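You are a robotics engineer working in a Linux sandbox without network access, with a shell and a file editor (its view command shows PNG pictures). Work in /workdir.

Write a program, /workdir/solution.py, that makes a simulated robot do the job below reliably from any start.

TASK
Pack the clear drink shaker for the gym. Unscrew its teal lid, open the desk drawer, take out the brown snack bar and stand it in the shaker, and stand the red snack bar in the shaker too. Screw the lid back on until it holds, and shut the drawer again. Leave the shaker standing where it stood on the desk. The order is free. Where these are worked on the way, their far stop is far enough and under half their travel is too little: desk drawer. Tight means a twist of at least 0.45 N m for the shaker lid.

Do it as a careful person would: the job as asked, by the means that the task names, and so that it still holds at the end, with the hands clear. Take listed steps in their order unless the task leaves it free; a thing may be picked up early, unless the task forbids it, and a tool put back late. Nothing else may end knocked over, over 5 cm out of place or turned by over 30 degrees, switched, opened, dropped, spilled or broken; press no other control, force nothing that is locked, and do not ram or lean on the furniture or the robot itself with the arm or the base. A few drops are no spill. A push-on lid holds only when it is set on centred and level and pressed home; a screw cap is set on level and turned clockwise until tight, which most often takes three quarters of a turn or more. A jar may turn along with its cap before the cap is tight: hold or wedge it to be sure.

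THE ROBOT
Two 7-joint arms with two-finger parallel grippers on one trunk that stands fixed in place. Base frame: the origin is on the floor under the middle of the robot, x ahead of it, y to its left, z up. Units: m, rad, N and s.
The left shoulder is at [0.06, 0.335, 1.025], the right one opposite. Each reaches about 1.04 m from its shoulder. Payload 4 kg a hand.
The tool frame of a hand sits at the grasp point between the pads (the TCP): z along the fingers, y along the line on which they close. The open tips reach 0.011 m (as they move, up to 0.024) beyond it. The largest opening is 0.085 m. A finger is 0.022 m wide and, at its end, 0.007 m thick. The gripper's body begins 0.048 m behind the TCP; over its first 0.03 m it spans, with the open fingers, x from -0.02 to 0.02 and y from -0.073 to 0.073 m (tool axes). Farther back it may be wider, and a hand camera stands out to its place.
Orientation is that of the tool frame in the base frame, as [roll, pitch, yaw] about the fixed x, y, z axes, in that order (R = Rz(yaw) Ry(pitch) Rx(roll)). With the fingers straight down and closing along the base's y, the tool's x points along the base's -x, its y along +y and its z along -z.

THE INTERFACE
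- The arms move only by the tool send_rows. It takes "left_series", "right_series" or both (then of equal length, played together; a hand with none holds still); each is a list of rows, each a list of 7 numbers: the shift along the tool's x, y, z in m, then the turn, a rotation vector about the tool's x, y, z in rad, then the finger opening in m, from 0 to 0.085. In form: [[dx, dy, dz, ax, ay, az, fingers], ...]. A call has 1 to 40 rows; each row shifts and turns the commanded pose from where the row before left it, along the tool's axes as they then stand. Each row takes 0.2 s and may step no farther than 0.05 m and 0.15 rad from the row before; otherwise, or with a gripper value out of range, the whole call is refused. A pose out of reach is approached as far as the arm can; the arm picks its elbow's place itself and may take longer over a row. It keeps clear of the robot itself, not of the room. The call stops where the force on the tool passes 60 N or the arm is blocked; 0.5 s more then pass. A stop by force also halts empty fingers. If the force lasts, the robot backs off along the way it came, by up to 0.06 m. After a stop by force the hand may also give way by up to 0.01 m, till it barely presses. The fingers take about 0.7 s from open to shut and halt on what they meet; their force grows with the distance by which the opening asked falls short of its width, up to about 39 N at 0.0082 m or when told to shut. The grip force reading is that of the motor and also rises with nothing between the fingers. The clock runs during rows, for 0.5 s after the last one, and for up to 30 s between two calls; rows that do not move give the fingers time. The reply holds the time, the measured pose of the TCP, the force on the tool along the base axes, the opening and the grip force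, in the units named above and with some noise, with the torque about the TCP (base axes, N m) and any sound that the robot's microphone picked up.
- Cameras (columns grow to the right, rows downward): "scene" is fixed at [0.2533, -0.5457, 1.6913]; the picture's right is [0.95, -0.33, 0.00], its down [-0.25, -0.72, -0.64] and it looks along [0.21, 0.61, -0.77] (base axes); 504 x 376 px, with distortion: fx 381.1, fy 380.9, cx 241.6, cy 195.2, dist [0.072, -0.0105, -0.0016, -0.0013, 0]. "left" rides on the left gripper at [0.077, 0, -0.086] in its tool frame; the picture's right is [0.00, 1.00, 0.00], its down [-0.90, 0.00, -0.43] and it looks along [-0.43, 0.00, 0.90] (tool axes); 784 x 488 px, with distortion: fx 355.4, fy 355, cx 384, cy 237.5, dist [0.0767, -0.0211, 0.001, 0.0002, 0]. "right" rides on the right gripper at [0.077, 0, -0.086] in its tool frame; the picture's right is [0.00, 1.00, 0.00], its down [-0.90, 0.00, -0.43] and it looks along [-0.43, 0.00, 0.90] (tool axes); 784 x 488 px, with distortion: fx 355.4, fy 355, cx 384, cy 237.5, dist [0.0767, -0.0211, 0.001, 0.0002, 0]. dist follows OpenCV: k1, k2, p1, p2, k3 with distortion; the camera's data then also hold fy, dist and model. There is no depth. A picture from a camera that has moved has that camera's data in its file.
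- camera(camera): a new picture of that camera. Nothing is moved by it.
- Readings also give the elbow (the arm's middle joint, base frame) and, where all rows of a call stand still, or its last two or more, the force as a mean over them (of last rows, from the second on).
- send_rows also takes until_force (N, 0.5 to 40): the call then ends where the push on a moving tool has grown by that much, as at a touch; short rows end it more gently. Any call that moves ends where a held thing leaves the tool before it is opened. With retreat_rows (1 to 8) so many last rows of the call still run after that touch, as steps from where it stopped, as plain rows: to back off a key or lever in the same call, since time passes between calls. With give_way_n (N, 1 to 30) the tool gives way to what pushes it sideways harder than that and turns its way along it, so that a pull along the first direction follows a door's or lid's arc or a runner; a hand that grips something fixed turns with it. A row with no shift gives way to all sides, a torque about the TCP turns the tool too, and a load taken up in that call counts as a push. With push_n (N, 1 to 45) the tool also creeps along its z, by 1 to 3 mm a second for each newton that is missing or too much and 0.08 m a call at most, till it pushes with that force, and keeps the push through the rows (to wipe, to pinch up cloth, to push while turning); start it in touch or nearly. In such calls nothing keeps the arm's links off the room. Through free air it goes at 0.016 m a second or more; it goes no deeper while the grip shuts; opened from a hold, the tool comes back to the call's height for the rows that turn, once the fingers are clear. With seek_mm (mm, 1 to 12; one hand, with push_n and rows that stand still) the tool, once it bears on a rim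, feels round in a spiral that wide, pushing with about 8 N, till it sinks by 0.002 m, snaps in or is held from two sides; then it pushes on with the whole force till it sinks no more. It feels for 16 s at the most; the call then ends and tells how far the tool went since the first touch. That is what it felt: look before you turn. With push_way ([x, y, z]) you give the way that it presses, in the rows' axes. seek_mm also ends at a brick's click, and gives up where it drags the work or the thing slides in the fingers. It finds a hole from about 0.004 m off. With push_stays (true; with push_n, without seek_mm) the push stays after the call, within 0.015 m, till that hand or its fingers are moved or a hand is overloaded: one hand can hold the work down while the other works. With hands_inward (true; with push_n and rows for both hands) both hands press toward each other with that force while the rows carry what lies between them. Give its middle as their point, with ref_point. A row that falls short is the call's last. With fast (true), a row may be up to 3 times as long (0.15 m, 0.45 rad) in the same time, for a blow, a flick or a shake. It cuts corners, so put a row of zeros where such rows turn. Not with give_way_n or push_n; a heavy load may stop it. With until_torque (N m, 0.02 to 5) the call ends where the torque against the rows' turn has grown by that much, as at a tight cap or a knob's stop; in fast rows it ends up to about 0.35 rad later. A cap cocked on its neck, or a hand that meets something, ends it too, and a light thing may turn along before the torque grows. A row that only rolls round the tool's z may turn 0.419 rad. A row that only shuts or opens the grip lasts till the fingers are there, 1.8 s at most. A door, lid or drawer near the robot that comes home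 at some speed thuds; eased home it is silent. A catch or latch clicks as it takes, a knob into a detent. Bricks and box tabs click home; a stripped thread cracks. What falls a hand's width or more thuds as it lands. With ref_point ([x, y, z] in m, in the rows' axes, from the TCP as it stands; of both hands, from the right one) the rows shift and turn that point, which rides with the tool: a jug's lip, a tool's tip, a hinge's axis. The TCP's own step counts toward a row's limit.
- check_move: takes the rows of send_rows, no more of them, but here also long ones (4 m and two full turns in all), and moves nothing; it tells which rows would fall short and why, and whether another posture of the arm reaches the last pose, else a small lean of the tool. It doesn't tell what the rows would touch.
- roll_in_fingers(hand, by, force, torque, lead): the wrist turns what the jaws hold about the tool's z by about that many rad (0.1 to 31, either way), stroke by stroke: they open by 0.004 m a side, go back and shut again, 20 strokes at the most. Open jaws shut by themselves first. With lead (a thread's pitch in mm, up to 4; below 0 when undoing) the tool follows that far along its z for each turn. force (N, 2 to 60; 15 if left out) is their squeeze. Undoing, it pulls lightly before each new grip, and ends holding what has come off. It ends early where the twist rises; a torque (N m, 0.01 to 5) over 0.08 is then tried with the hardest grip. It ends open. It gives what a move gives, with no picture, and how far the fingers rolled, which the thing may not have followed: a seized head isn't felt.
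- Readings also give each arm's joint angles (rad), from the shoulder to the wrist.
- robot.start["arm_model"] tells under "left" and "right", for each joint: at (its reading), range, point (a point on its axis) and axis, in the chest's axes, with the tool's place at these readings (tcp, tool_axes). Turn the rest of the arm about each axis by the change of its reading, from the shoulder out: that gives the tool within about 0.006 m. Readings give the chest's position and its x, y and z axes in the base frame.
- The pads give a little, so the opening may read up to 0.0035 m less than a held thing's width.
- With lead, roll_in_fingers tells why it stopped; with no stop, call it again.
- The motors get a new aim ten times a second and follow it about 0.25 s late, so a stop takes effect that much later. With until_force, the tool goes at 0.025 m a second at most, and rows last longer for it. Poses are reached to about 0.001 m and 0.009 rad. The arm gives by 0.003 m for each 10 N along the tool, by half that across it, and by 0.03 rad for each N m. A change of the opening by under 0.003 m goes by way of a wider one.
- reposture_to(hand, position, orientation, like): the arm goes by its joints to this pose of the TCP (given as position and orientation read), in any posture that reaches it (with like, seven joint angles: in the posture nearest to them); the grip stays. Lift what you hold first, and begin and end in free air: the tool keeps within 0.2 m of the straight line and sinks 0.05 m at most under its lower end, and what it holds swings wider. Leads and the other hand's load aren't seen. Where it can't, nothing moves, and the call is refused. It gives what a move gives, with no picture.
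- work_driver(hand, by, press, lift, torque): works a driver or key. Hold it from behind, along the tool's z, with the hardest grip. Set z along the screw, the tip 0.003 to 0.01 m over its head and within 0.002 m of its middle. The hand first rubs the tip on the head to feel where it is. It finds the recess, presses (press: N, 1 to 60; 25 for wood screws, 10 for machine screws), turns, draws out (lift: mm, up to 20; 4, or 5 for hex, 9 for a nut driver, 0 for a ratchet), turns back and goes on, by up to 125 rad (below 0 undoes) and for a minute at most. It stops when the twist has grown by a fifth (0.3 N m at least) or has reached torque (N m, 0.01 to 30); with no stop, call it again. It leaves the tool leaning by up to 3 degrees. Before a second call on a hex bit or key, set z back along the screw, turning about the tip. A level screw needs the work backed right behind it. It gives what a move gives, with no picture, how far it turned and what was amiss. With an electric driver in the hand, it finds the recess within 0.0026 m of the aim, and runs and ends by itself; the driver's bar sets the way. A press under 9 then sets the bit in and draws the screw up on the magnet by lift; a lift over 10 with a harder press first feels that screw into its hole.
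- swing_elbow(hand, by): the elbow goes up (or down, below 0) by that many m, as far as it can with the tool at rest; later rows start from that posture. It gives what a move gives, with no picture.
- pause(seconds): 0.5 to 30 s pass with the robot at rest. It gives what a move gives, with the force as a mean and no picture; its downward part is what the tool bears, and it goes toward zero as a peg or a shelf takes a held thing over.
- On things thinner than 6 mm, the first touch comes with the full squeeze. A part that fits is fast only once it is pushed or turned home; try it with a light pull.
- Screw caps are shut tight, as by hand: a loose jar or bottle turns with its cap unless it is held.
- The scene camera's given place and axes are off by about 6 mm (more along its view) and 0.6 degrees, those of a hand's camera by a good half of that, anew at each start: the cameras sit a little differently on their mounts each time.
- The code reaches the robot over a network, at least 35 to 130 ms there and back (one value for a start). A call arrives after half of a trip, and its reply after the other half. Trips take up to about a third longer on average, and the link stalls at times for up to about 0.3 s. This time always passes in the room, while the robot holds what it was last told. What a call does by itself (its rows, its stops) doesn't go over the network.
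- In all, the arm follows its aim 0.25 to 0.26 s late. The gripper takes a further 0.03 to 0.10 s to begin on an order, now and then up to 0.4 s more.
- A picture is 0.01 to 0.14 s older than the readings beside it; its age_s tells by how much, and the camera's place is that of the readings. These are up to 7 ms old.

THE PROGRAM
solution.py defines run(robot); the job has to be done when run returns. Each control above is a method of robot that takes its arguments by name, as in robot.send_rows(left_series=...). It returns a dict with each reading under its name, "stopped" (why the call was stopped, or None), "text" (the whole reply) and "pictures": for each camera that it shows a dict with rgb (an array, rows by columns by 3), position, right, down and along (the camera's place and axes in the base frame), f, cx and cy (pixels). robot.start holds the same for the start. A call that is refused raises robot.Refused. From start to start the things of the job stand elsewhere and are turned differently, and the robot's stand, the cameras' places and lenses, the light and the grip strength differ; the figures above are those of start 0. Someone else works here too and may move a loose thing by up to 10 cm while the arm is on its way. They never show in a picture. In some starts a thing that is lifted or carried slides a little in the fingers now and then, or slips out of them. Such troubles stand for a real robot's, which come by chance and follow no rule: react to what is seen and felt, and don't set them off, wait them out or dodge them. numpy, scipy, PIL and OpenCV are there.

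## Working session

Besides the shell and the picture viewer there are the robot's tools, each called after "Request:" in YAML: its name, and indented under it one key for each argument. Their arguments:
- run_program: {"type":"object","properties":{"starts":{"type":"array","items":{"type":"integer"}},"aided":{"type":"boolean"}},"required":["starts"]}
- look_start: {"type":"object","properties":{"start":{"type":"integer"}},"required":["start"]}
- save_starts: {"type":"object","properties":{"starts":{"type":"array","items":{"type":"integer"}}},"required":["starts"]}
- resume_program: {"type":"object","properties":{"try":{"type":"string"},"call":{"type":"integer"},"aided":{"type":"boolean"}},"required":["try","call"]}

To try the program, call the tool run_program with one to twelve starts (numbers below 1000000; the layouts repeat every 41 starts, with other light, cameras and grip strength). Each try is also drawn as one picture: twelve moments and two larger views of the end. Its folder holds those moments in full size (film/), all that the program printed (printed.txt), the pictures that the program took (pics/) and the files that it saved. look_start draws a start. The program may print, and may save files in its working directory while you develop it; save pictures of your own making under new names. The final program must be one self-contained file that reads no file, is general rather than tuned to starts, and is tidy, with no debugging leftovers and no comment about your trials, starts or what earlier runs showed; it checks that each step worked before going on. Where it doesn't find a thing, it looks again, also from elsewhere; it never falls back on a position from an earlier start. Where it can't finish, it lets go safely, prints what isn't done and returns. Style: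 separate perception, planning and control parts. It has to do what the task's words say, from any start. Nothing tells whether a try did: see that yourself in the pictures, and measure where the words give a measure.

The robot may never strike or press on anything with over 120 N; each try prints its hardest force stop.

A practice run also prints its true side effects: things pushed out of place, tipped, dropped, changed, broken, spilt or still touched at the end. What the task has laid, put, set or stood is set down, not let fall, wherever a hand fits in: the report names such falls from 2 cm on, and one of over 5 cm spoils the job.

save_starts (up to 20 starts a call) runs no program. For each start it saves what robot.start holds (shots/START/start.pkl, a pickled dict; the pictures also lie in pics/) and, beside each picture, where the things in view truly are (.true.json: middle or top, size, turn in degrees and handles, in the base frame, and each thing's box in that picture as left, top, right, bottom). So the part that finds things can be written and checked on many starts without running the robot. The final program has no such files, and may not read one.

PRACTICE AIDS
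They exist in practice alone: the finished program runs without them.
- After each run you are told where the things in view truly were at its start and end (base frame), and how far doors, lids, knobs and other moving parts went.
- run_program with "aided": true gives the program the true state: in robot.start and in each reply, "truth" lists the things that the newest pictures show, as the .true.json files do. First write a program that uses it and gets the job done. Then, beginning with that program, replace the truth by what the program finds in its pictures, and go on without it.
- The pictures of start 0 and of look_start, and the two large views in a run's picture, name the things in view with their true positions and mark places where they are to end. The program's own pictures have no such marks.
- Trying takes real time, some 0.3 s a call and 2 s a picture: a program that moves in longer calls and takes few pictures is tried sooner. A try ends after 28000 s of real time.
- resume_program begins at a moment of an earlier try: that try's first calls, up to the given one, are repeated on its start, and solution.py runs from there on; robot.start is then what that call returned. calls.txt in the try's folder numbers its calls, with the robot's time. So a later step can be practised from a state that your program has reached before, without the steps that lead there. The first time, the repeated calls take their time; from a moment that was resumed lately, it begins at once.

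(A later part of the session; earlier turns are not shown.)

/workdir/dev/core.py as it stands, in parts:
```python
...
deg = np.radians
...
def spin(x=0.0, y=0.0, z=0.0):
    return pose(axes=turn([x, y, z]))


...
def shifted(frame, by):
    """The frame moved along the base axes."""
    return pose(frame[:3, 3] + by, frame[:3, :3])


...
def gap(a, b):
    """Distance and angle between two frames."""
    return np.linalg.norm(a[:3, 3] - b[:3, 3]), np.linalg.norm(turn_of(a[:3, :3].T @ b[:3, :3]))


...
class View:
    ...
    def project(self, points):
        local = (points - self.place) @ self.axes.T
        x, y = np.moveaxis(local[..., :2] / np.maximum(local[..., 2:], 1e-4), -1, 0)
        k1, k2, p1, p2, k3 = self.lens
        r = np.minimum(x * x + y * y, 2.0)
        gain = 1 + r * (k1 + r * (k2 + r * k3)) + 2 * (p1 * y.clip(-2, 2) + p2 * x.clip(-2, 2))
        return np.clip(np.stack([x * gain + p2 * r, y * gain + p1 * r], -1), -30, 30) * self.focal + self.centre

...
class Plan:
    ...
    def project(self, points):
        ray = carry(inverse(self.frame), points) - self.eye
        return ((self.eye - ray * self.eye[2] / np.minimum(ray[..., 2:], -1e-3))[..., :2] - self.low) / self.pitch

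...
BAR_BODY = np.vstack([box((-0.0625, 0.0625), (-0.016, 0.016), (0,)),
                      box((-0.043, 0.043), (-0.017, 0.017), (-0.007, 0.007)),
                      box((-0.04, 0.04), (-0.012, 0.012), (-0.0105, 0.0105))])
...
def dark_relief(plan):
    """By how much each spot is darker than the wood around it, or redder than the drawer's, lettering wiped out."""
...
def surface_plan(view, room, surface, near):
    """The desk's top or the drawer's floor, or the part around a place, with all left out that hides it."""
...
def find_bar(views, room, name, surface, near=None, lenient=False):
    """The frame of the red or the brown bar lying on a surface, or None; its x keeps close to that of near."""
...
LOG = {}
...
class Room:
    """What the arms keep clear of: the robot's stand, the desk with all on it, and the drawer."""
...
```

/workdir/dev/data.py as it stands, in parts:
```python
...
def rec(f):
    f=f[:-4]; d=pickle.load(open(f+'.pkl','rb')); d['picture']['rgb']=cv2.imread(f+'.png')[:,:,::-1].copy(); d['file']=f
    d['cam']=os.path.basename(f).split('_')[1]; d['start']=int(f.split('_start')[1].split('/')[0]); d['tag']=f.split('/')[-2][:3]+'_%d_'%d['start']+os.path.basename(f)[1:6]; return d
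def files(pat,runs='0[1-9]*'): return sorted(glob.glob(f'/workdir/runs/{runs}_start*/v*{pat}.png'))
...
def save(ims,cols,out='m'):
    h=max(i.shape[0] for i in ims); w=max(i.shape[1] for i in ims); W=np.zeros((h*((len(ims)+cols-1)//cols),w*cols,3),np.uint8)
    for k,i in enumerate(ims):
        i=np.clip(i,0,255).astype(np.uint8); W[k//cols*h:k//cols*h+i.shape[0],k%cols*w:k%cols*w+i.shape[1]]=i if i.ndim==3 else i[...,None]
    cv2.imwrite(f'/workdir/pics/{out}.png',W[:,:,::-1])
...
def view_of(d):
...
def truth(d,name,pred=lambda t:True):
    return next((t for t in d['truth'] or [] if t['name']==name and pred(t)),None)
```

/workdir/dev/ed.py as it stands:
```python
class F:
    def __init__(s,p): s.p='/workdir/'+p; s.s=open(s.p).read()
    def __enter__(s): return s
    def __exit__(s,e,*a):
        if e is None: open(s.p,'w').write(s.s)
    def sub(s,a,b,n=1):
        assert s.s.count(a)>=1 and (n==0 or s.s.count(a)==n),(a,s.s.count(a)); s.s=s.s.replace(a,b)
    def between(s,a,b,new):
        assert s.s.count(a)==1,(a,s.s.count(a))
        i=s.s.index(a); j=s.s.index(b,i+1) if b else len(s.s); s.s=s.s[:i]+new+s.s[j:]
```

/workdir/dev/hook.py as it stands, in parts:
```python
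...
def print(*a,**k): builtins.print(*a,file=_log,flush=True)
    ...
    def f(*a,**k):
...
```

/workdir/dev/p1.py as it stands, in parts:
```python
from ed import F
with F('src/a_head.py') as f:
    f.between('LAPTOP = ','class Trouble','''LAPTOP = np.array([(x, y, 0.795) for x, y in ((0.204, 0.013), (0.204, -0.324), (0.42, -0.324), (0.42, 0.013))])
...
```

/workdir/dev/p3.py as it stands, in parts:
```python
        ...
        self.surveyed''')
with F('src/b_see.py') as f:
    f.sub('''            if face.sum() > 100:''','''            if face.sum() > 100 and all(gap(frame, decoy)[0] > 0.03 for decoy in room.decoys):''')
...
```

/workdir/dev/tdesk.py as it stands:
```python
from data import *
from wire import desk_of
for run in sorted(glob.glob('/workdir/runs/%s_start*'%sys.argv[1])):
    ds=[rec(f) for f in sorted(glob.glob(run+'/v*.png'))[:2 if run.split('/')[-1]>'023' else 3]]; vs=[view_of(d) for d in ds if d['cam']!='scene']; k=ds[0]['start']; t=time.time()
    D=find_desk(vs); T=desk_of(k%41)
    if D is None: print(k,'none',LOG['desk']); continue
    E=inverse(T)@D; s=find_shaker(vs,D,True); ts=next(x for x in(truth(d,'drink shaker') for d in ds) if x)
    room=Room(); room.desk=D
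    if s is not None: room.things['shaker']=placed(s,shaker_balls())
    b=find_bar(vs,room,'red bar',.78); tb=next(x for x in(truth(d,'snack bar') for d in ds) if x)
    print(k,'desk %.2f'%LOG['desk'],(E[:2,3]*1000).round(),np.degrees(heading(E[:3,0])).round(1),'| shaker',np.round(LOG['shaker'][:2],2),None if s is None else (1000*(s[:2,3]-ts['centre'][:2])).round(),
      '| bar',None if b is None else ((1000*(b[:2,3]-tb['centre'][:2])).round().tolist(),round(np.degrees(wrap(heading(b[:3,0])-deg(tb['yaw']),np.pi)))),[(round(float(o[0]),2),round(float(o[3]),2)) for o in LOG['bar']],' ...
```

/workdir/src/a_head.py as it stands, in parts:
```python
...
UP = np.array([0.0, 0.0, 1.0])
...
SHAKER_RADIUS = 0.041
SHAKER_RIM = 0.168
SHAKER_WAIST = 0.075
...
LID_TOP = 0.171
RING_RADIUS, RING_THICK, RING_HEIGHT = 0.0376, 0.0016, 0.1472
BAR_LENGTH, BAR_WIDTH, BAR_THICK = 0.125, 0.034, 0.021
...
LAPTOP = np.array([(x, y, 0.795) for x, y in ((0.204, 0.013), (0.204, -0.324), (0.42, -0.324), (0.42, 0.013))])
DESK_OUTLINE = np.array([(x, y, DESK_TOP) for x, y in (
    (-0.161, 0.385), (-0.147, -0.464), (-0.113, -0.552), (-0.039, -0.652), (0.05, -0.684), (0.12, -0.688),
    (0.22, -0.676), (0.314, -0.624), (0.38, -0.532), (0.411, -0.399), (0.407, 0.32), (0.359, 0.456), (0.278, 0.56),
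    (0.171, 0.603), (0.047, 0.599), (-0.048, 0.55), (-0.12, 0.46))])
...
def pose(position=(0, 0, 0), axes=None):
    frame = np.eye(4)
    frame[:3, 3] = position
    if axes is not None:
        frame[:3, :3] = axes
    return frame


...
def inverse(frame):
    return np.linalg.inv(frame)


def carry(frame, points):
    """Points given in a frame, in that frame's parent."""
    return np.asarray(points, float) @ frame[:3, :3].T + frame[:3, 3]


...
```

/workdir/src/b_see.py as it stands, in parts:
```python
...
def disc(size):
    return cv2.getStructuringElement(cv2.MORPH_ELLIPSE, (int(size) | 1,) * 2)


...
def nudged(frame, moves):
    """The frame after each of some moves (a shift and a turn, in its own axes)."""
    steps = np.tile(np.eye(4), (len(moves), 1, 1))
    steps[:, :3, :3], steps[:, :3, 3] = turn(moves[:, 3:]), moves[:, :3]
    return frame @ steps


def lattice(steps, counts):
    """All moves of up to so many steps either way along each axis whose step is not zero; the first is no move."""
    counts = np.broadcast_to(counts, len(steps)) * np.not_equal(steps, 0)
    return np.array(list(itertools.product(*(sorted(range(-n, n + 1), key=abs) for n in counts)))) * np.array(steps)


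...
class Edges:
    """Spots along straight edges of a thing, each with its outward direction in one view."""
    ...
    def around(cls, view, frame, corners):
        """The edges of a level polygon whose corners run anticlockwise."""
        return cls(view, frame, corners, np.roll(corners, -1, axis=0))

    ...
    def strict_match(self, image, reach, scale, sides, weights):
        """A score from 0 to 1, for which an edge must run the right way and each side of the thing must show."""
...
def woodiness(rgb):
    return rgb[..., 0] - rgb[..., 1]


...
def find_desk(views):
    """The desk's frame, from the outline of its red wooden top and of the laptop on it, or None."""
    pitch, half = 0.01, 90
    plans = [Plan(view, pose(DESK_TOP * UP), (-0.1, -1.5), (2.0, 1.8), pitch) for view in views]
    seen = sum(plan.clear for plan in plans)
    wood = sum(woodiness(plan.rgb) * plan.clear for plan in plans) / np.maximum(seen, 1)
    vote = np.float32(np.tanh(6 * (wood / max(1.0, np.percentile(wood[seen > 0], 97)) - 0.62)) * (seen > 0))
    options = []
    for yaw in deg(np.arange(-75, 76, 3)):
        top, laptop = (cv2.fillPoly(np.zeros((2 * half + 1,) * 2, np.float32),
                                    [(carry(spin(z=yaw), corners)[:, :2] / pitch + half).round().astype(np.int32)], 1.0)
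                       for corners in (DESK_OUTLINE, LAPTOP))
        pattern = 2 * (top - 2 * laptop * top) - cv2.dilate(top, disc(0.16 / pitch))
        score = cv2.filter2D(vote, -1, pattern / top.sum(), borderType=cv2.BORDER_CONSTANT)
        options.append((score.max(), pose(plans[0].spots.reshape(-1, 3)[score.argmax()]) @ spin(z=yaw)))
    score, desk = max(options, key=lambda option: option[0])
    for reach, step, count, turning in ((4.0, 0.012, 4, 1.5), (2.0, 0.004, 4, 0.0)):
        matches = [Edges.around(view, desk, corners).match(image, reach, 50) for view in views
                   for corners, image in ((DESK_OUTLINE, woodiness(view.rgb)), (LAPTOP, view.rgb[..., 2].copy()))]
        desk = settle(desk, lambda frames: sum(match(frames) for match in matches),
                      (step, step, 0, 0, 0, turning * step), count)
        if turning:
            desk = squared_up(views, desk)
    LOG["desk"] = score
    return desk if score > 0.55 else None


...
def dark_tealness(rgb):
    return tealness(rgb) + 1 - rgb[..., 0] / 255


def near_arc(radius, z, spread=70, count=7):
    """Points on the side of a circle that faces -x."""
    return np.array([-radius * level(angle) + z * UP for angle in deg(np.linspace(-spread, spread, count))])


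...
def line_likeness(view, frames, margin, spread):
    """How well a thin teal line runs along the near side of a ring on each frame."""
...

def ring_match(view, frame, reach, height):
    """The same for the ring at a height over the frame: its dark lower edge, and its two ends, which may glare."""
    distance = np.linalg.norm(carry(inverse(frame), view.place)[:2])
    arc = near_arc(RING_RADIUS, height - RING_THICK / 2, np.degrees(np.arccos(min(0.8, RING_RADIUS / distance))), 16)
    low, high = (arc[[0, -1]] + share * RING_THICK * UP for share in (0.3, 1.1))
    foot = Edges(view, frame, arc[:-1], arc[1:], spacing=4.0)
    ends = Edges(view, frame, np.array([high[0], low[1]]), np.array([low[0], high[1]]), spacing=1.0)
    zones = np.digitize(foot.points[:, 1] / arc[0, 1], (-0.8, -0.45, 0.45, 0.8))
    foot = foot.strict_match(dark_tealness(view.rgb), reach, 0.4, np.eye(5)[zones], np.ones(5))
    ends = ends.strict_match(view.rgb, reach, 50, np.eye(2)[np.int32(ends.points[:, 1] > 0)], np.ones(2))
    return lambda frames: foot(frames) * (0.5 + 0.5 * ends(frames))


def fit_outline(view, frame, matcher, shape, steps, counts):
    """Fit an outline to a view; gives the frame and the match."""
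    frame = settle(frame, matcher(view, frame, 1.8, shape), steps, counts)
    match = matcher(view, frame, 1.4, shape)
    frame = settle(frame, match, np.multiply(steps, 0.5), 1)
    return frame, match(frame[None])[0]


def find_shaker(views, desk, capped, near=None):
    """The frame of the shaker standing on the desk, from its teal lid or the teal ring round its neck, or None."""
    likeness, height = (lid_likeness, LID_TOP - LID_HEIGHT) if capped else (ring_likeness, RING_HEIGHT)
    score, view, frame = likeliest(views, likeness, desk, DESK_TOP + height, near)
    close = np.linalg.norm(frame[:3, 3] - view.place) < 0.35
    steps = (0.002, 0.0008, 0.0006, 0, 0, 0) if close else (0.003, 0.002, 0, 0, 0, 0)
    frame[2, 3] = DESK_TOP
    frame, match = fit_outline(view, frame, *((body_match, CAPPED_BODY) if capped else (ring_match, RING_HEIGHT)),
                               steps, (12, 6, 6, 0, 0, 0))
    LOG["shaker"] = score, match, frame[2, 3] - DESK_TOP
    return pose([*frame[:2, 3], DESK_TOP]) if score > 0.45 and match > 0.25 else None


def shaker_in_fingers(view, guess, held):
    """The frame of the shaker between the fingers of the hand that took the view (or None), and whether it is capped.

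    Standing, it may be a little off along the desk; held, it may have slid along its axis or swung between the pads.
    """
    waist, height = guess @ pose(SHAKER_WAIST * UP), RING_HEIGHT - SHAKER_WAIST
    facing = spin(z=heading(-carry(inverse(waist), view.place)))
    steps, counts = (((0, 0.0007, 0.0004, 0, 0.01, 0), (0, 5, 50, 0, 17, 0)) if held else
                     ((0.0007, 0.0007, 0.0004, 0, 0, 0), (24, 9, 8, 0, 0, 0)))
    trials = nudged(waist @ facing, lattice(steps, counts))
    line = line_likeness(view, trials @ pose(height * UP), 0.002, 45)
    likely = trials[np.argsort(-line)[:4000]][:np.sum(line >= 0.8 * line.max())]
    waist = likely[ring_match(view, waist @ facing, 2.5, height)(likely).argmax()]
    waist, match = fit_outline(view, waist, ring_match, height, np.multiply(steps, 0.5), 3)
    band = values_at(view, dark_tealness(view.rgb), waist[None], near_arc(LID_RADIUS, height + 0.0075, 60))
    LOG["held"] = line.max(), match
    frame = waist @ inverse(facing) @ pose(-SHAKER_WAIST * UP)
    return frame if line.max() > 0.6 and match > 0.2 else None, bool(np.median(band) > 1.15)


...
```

View /workdir/pics/m.png

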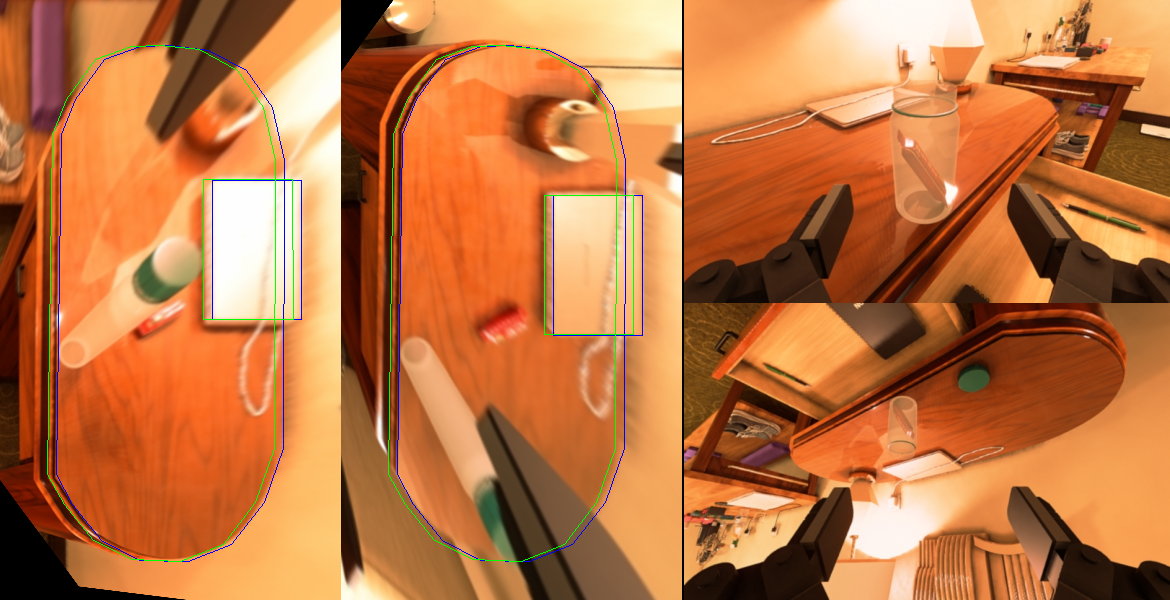

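```bash
cd /workdir/dev && python tsh.py stand '02[0-4]' | tail -9 && python tsh.py hand '02[0-4]' | tail -4 && cat > p4.py <<'EOF'
from ed import F
with F('src/a_head.py') as f:
    f.sub('SHAKER_RIM = 0.168','SHAKER_SHOULDER = 0.131\nSHAKER_RIM = 0.168')
with F('src/b_see.py') as f:
    f.sub('''        matches = [Edges.around(view, desk, corners).match(image, reach, 50) for view in views
                   for corners, image in ((DESK_OUTLINE, woodiness(view.rgb)), (LAPTOP, view.rgb[..., 2].copy()))]''',
'''        matches = [Edges.around(view, desk, corners).match(cv2.morphologyEx(image, cv2.MORPH_OPEN, disc(13)), reach, 50)
                   for view in views for corners, image in ((DESK_OUTLINE, woodiness(view.rgb)), (LAPTOP, view.rgb[..., 2]))]''')
    f.between('def ring_match(','def fit_outline(','''def ring_match(view, frame, reach, height):
    """The same for the ring at a height over the frame: its dark lower edge, its ends and the clear wall below them."""
    distance = max(0.052, np.linalg.norm(carry(inverse(frame), view.place)[:2]))

    def visible_arc(radius, z, count):
        return near_arc(radius, z, np.degrees(np.arccos(radius / distance)), count)

    def flanks(radius, low, high, spacing, scale):
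        edges = Edges(view, frame, visible_arc(radius, low, 2), visible_arc(radius, high, 2), spacing)
        return edges.strict_match(view.rgb, reach, scale, np.eye(2)[np.int32(edges.points[:, 1] > 0)], np.ones(2))

    edge, shoulder = height - RING_THICK / 2, height - RING_HEIGHT + SHAKER_SHOULDER
    arc = visible_arc(RING_RADIUS, edge, 16)
    foot = Edges(view, frame, arc[:-1], arc[1:], spacing=4.0)
    zones = np.digitize(foot.points[:, 1] / arc[0, 1], (-0.8, -0.45, 0.45, 0.8))
    foot = foot.strict_match(dark_tealness(view.rgb), reach, 0.4, np.eye(5)[zones], np.ones(5))
    ends = flanks(RING_RADIUS, edge + 0.3 * RING_THICK, edge + 1.1 * RING_THICK, 1.0, 50)
    wall = flanks(SHAKER_RADIUS, shoulder - min(0.1, 0.25 * distance), shoulder, 5.0, 25)
    return lambda frames: foot(frames) * (0.3 + 0.25 * ends(frames) + 0.45 * wall(frames))


''')
    f.sub('''if score > 0.45 and match > 0.25 else None''','''if score > 0.3 and match > 0.25 and score + match > 0.8 else None''')
    f.between('''    steps, counts = (((0, 0.0007''','''    band = values_at''','''    steps = np.array([0.0007, 0.0007, 0.0004, 0, 0.01 * held, 0])
    moves = lattice(steps, (0, 5, 100, 0, 17, 0) if held else (24, 9, 8, 0, 0, 0))
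    trials = nudged(waist @ facing @ pose(-0.02 * held * UP), moves)
    line = line_likeness(view, trials @ pose(height * UP), 0.002, 45)
    likely = trials[np.argsort(-line)[:4000]][:np.sum(line >= 0.8 * line.max())]
    waist = likely[ring_match(view, likely[0], 2.5, height)(likely).argmax()]
    waist, match = fit_outline(view, waist, ring_match, height, 0.5 * steps, (5, 3, 3, 0, 3, 0))
''')
EOF
python p4.py && cd .. && ./build && cd dev && echo NEW && python tsh.py stand '02[0-4]' | tail -14 && python tsh.py hand '02[0-4]' | tail -8; for r in 022 023 024; do python tdesk.py $r | cut -d'|' -f1 | sed 's/desk //' | tr '\n' ';'; done
```

```text
024_24_276_l [ 0.24  0.    0.88  0.78  5.62 -1.75  0.    0.  ]
024_25_285_l [ 0.25  0.    0.74  0.58  9.26 -0.62  0.    0.  ]
0.82 s each
0 0 30 min [0.99 0.36] max [1.   0.83] median [1.   0.68 0.48 0.48 0.26 0.  ] sd [1.94 1.11 0.36 0.  ]
0 1 13 min [1.   0.56] max [1.   0.87] median [ 1.    0.71  0.85 -0.14  0.25  0.  ] sd [0.53 1.09 0.34 0.  ]
0.11 0 35 min [0.83 0.45] max [1.   0.91] median [0.97 0.83 0.96 0.35 0.   0.  ] sd [2.05 1.03 0.   0.  ]
0.11 1 13 min [0.94 0.71] max [1.   0.84] median [ 1.    0.78 -0.24 -0.17  0.    0.  ] sd [0.41 0.84 0.   0.  ]
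0.2 0 36 min [0.36 0.54] max [1.   0.96] median [0.97 0.81 2.37 0.25 0.   0.  ] sd [1.8  0.89 0.   0.  ]
0.2 1 13 min [0.83 0.76] max [0.99 0.95] median [0.94 0.91 2.72 0.12 0.   0.  ] sd [0.94 0.68 0.   0.  ]
024_21_304_l [ 0.08  0.    1.    0.57  1.74  2.58 -0.87  1.82]
1.07 s each
0 0 30 min [0.99 0.46] max [1.   0.83] median [1.   0.67 0.58 0.44 0.   0.6 ] sd [0.66 1.14 0.44 0.77]
0 1 13 min [1.   0.43] max [1.   0.85] median [ 1.    0.68  0.88 -0.18 -0.02  0.62] sd [0.88 1.21 0.72 0.94]
NEW
024_25_285_l [ 0.25  0.    0.74  0.57  6.77 -0.31  0.    0.  ]
0.86 s each
0 0 30 min [0.99 0.59] max [1.   0.87] median [1.   0.73 0.23 0.39 0.39 0.  ] sd [0.46 0.96 0.27 0.  ]
0 1 13 min [1.   0.52] max [1.   0.87] median [ 1.    0.73  0.5  -0.12  0.33  0.  ] sd [0.37 0.99 0.26 0.  ]
0.11 0 35 min [0.83 0.56] max [1.   0.91] median [0.97 0.78 0.88 0.4  0.   0.  ] sd [0.59 0.99 0.   0.  ]
0.11 1 13 min [0.94 0.71] max [1.   0.84] median [ 1.    0.78 -0.24 -0.17  0.    0.  ] sd [0.41 0.84 0.   0.  ]
0.2 0 36 min [0.36 0.55] max [1.   0.95] median [0.97 0.8  1.63 0.38 0.   0.  ] sd [1.48 0.99 0.   0.  ]
0.2 1 13 min [0.83 0.76] max [0.99 0.95] median [0.94 0.91 2.72 0.12 0.   0.  ] sd [0.94 0.68 0.   0.  ]
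2.35 s each
0 0 30 min [0.99 0.59] max [1.   0.87] median [1.   0.75 0.56 0.42 0.   0.5 ] sd [0.51 0.96 0.3  0.34]
0 1 13 min [1.   0.54] max [1.   0.87] median [1.   0.76 0.68 0.   0.01 0.55] sd [0.43 0.99 0.47 0.48]
42 0.91 [0. 5.] -0.1 ;44 0.96 [-6.  6.] 0.0 ;50 0.90 [-4. -5.] 0.2 ;51 0.96 [-8. -2.] -0.2 ;53 0.97 [-1. 10.] -0.2 ;54 0.93 [ 0. -1.] 0.1 ;55 0.89 [-3.  1.] 0.3 ;61 0.73 [2. 4.] 0.3 ;62 1.00 [ 2. -1.] -0.1 ;71 1.06 [ 1. -6.] -0.1 ;78 1.00 [-1.  3.] -0.0 ;80 0.94 [-3. -2.] -0.0 ;45 1.05 [-2.  4.] -0.1 ;83 0.94 [-1. -3.] -0.2 ;21 0.98 [-1. -3.] 0.2 ;22 0.99 [-2. -3.] -0.1 ;23 0.90 [-0.  1.] 0.1 ;24 0.99 [ 0. -2.] -0.3 ;25 0.89 [-2. -0.] 0.1 ;26 0.96 [-2. -2.] -0.1 ;
```

```bash
cd /workdir/dev && sed -i 's/RING_RADIUS, RING_THICK, RING_HEIGHT = 0.0376/RING_RADIUS, RING_THICK, RING_HEIGHT = 0.0375/' ../src/a_head.py && cd .. && ./build && cd dev && python - <<'EOF'
from data import *
ims=[]
for f in files('_pack','024'):
    d=rec(f); v=view_of(d); im=d['picture']['rgb'].copy(); B=d['tool']@d['held']
    px=v.project(carry(B,BAR_BODY)).astype(np.float32); cv2.polylines(im,[cv2.convexHull(px).round().astype(np.int32)],True,(0,255,0),1)
    ims.append(im[90:400,270:500])
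save(ims,6)
EOF
```

```text
(no output)
```

View /workdir/pics/m.png

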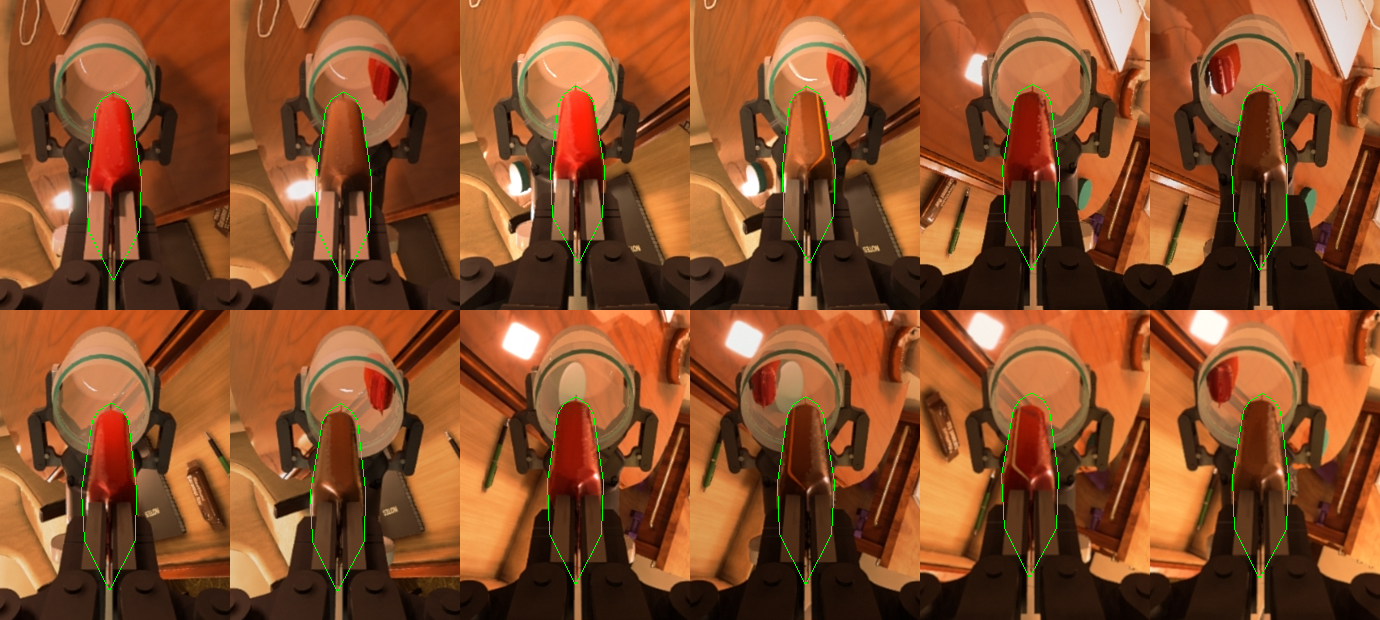

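```bash
cd /workdir/dev && cat > e13.py <<'EOF'
from data import *
ims=[]
for tag in sys.argv[1:]:
    r,k,n=tag.split('_'); d=rec(glob.glob(f'/workdir/runs/{r}_start{k}/v{n}_*.png')[0]); v=view_of(d)
    t=truth(d,'snack bar',lambda t:abs(t['centre'][2]-.79)<.008); T=pose(t['centre'])@spin(z=deg(t['yaw']))
    room=Room(); room.desk=d['desk']; room.pulled=d['pulled']; F=find_bar([v],room,'brown bar',.78,shifted(T,[.02,.02,0]),True)
    print(tag,[np.round([o[0],o[2],o[3],1000*gap(o[1],T)[0]],2).tolist() for o in LOG['bar']])
    p=surface_plan(v,room,.78,T); c=slice(60,210)
    for im in (p.rgb.copy(),np.dstack([dark_relief(p)*300]*3)):
        im=np.ascontiguousarray(im.clip(0,255).astype(np.uint8))
        for X,col in ((F,(0,255,0)),):
            if X is not None: cv2.polylines(im,[cv2.convexHull(p.project(carry(X,BAR_BODY)).round().astype(np.int32))],True,col,1)
        ims.append(cv2.resize(im[c,c],None,fx=1.5,fy=1.5))
save(ims,6)
EOF
ls ../runs/024_start22/v3[89]*.png ../runs/024_start22/v40*.png ../runs/023_start83/v3[01]*.png | xargs -n1 basename | cut -c1-22 | tr '\n' ' '; python e13.py 024_22_385 024_22_386 024_22_402 024_22_406 023_83_310 023_83_311
```

```text
v302_right_drawer_view v305_right_drawer_view v309_right_drawer_view v311_right_drawer_view v319_right_take_bar-cl v385_left_desk_views-o v386_right_desk_views- v393_right_desk_views- v402_right_take_bar-cl v404_right_take_bar-cl v406_right_take_bar-cl v408_right_take_bar-cl 024_22_385 [[1.38, 0.47, 0.24, 32.77], [0.69, 0.25, 0.25, 28.02], [0.7, 0.24, 0.28, 89.73]]
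024_22_386 [[1.22, 0.31, 0.32, 21.92], [0.78, 0.23, 0.31, 29.72], [0.67, 0.2, 0.32, 97.33]]
024_22_402 [[2.18, 0.54, 0.28, 11.85], [1.5, 0.37, 0.31, 60.81], [1.25, 0.31, 0.31, 70.89]]
024_22_406 [[2.16, 0.56, 0.28, 13.53], [1.29, 0.35, 0.32, 68.96], [1.24, 0.32, 0.31, 62.4]]Traceback (most recent call last):
  File "/workdir/dev/e13.py", line 4, in <module>
    r,k,n=tag.split('_'); d=rec(glob.glob(f'/workdir/runs/{r}_start{k}/v{n}_*.png')[0]); v=view_of(d)
                                ~~~~~~~~~~~~~~~~~~~~~~~~~~~~~~~~~~~~~~~~~~~~~~~~~~~^^^
IndexError: list index out of range
```

View /workdir/pics/m.png

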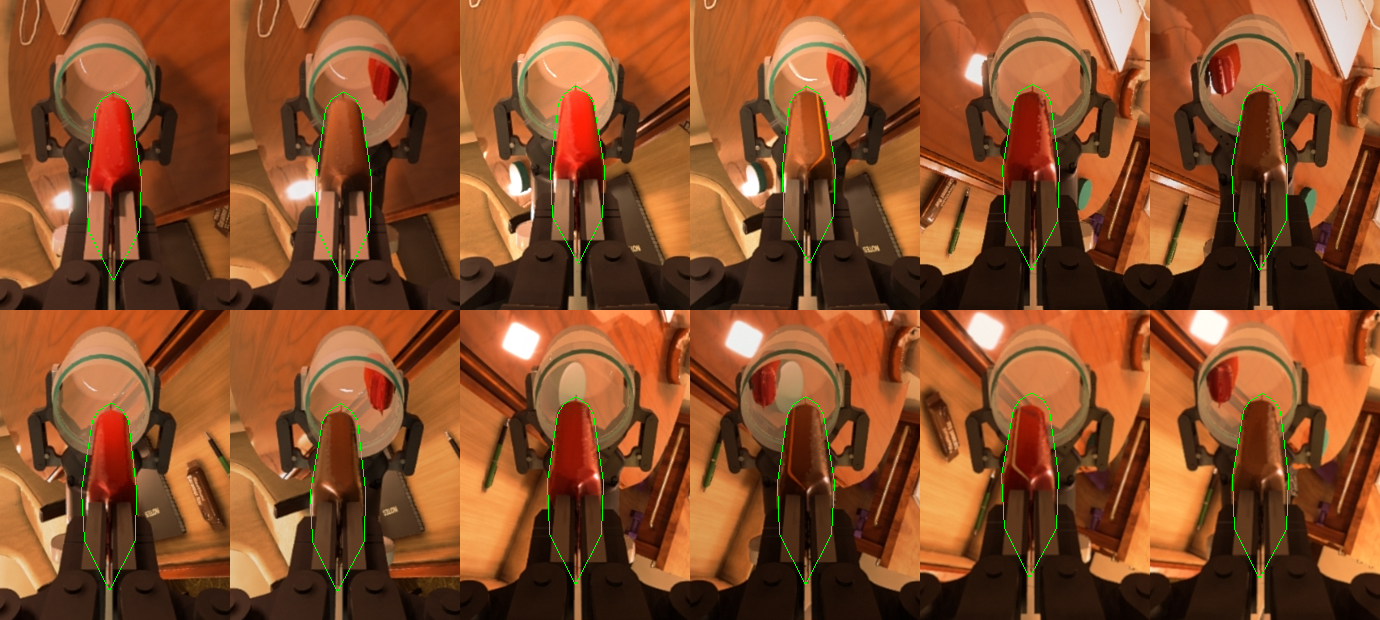

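```bash
cd /workdir/dev && ls ../runs/023_start83/v2[789]*.png | xargs -n1 basename | cut -c1-22 | tr '\n' ' '; python e13.py 024_22_385 024_22_386 024_22_402 024_22_406 $(ls ../runs/023_start83/v2[789]*desk_v*.png | head -4 | sed 's/.*\/v\([0-9]*\)_.*/023_83_\1/') | tail -4
```

```text
v282_left_desk_views-o v283_right_desk_views- v289_right_desk_views- v291_right_desk_views- v294_right_desk_views- v299_scene_desk_views- 023_83_282 [[1.32, 0.45, 0.24, 28.47], [0.71, 0.23, 0.26, 91.55], [0.56, 0.22, 0.26, 32.34]]
023_83_283 [[1.49, 0.38, 0.32, 16.58], [0.88, 0.27, 0.29, 83.4], [0.8, 0.26, 0.29, 37.56]]
023_83_289 [[1.6, 0.45, 0.28, 12.62], [0.99, 0.29, 0.28, 73.56], [0.7, 0.2, 0.29, 33.6]]
023_83_291 [[1.67, 0.5, 0.22, 23.16], [0.97, 0.31, 0.27, 78.3], [1.01, 0.26, 0.22, 18.57]]
```

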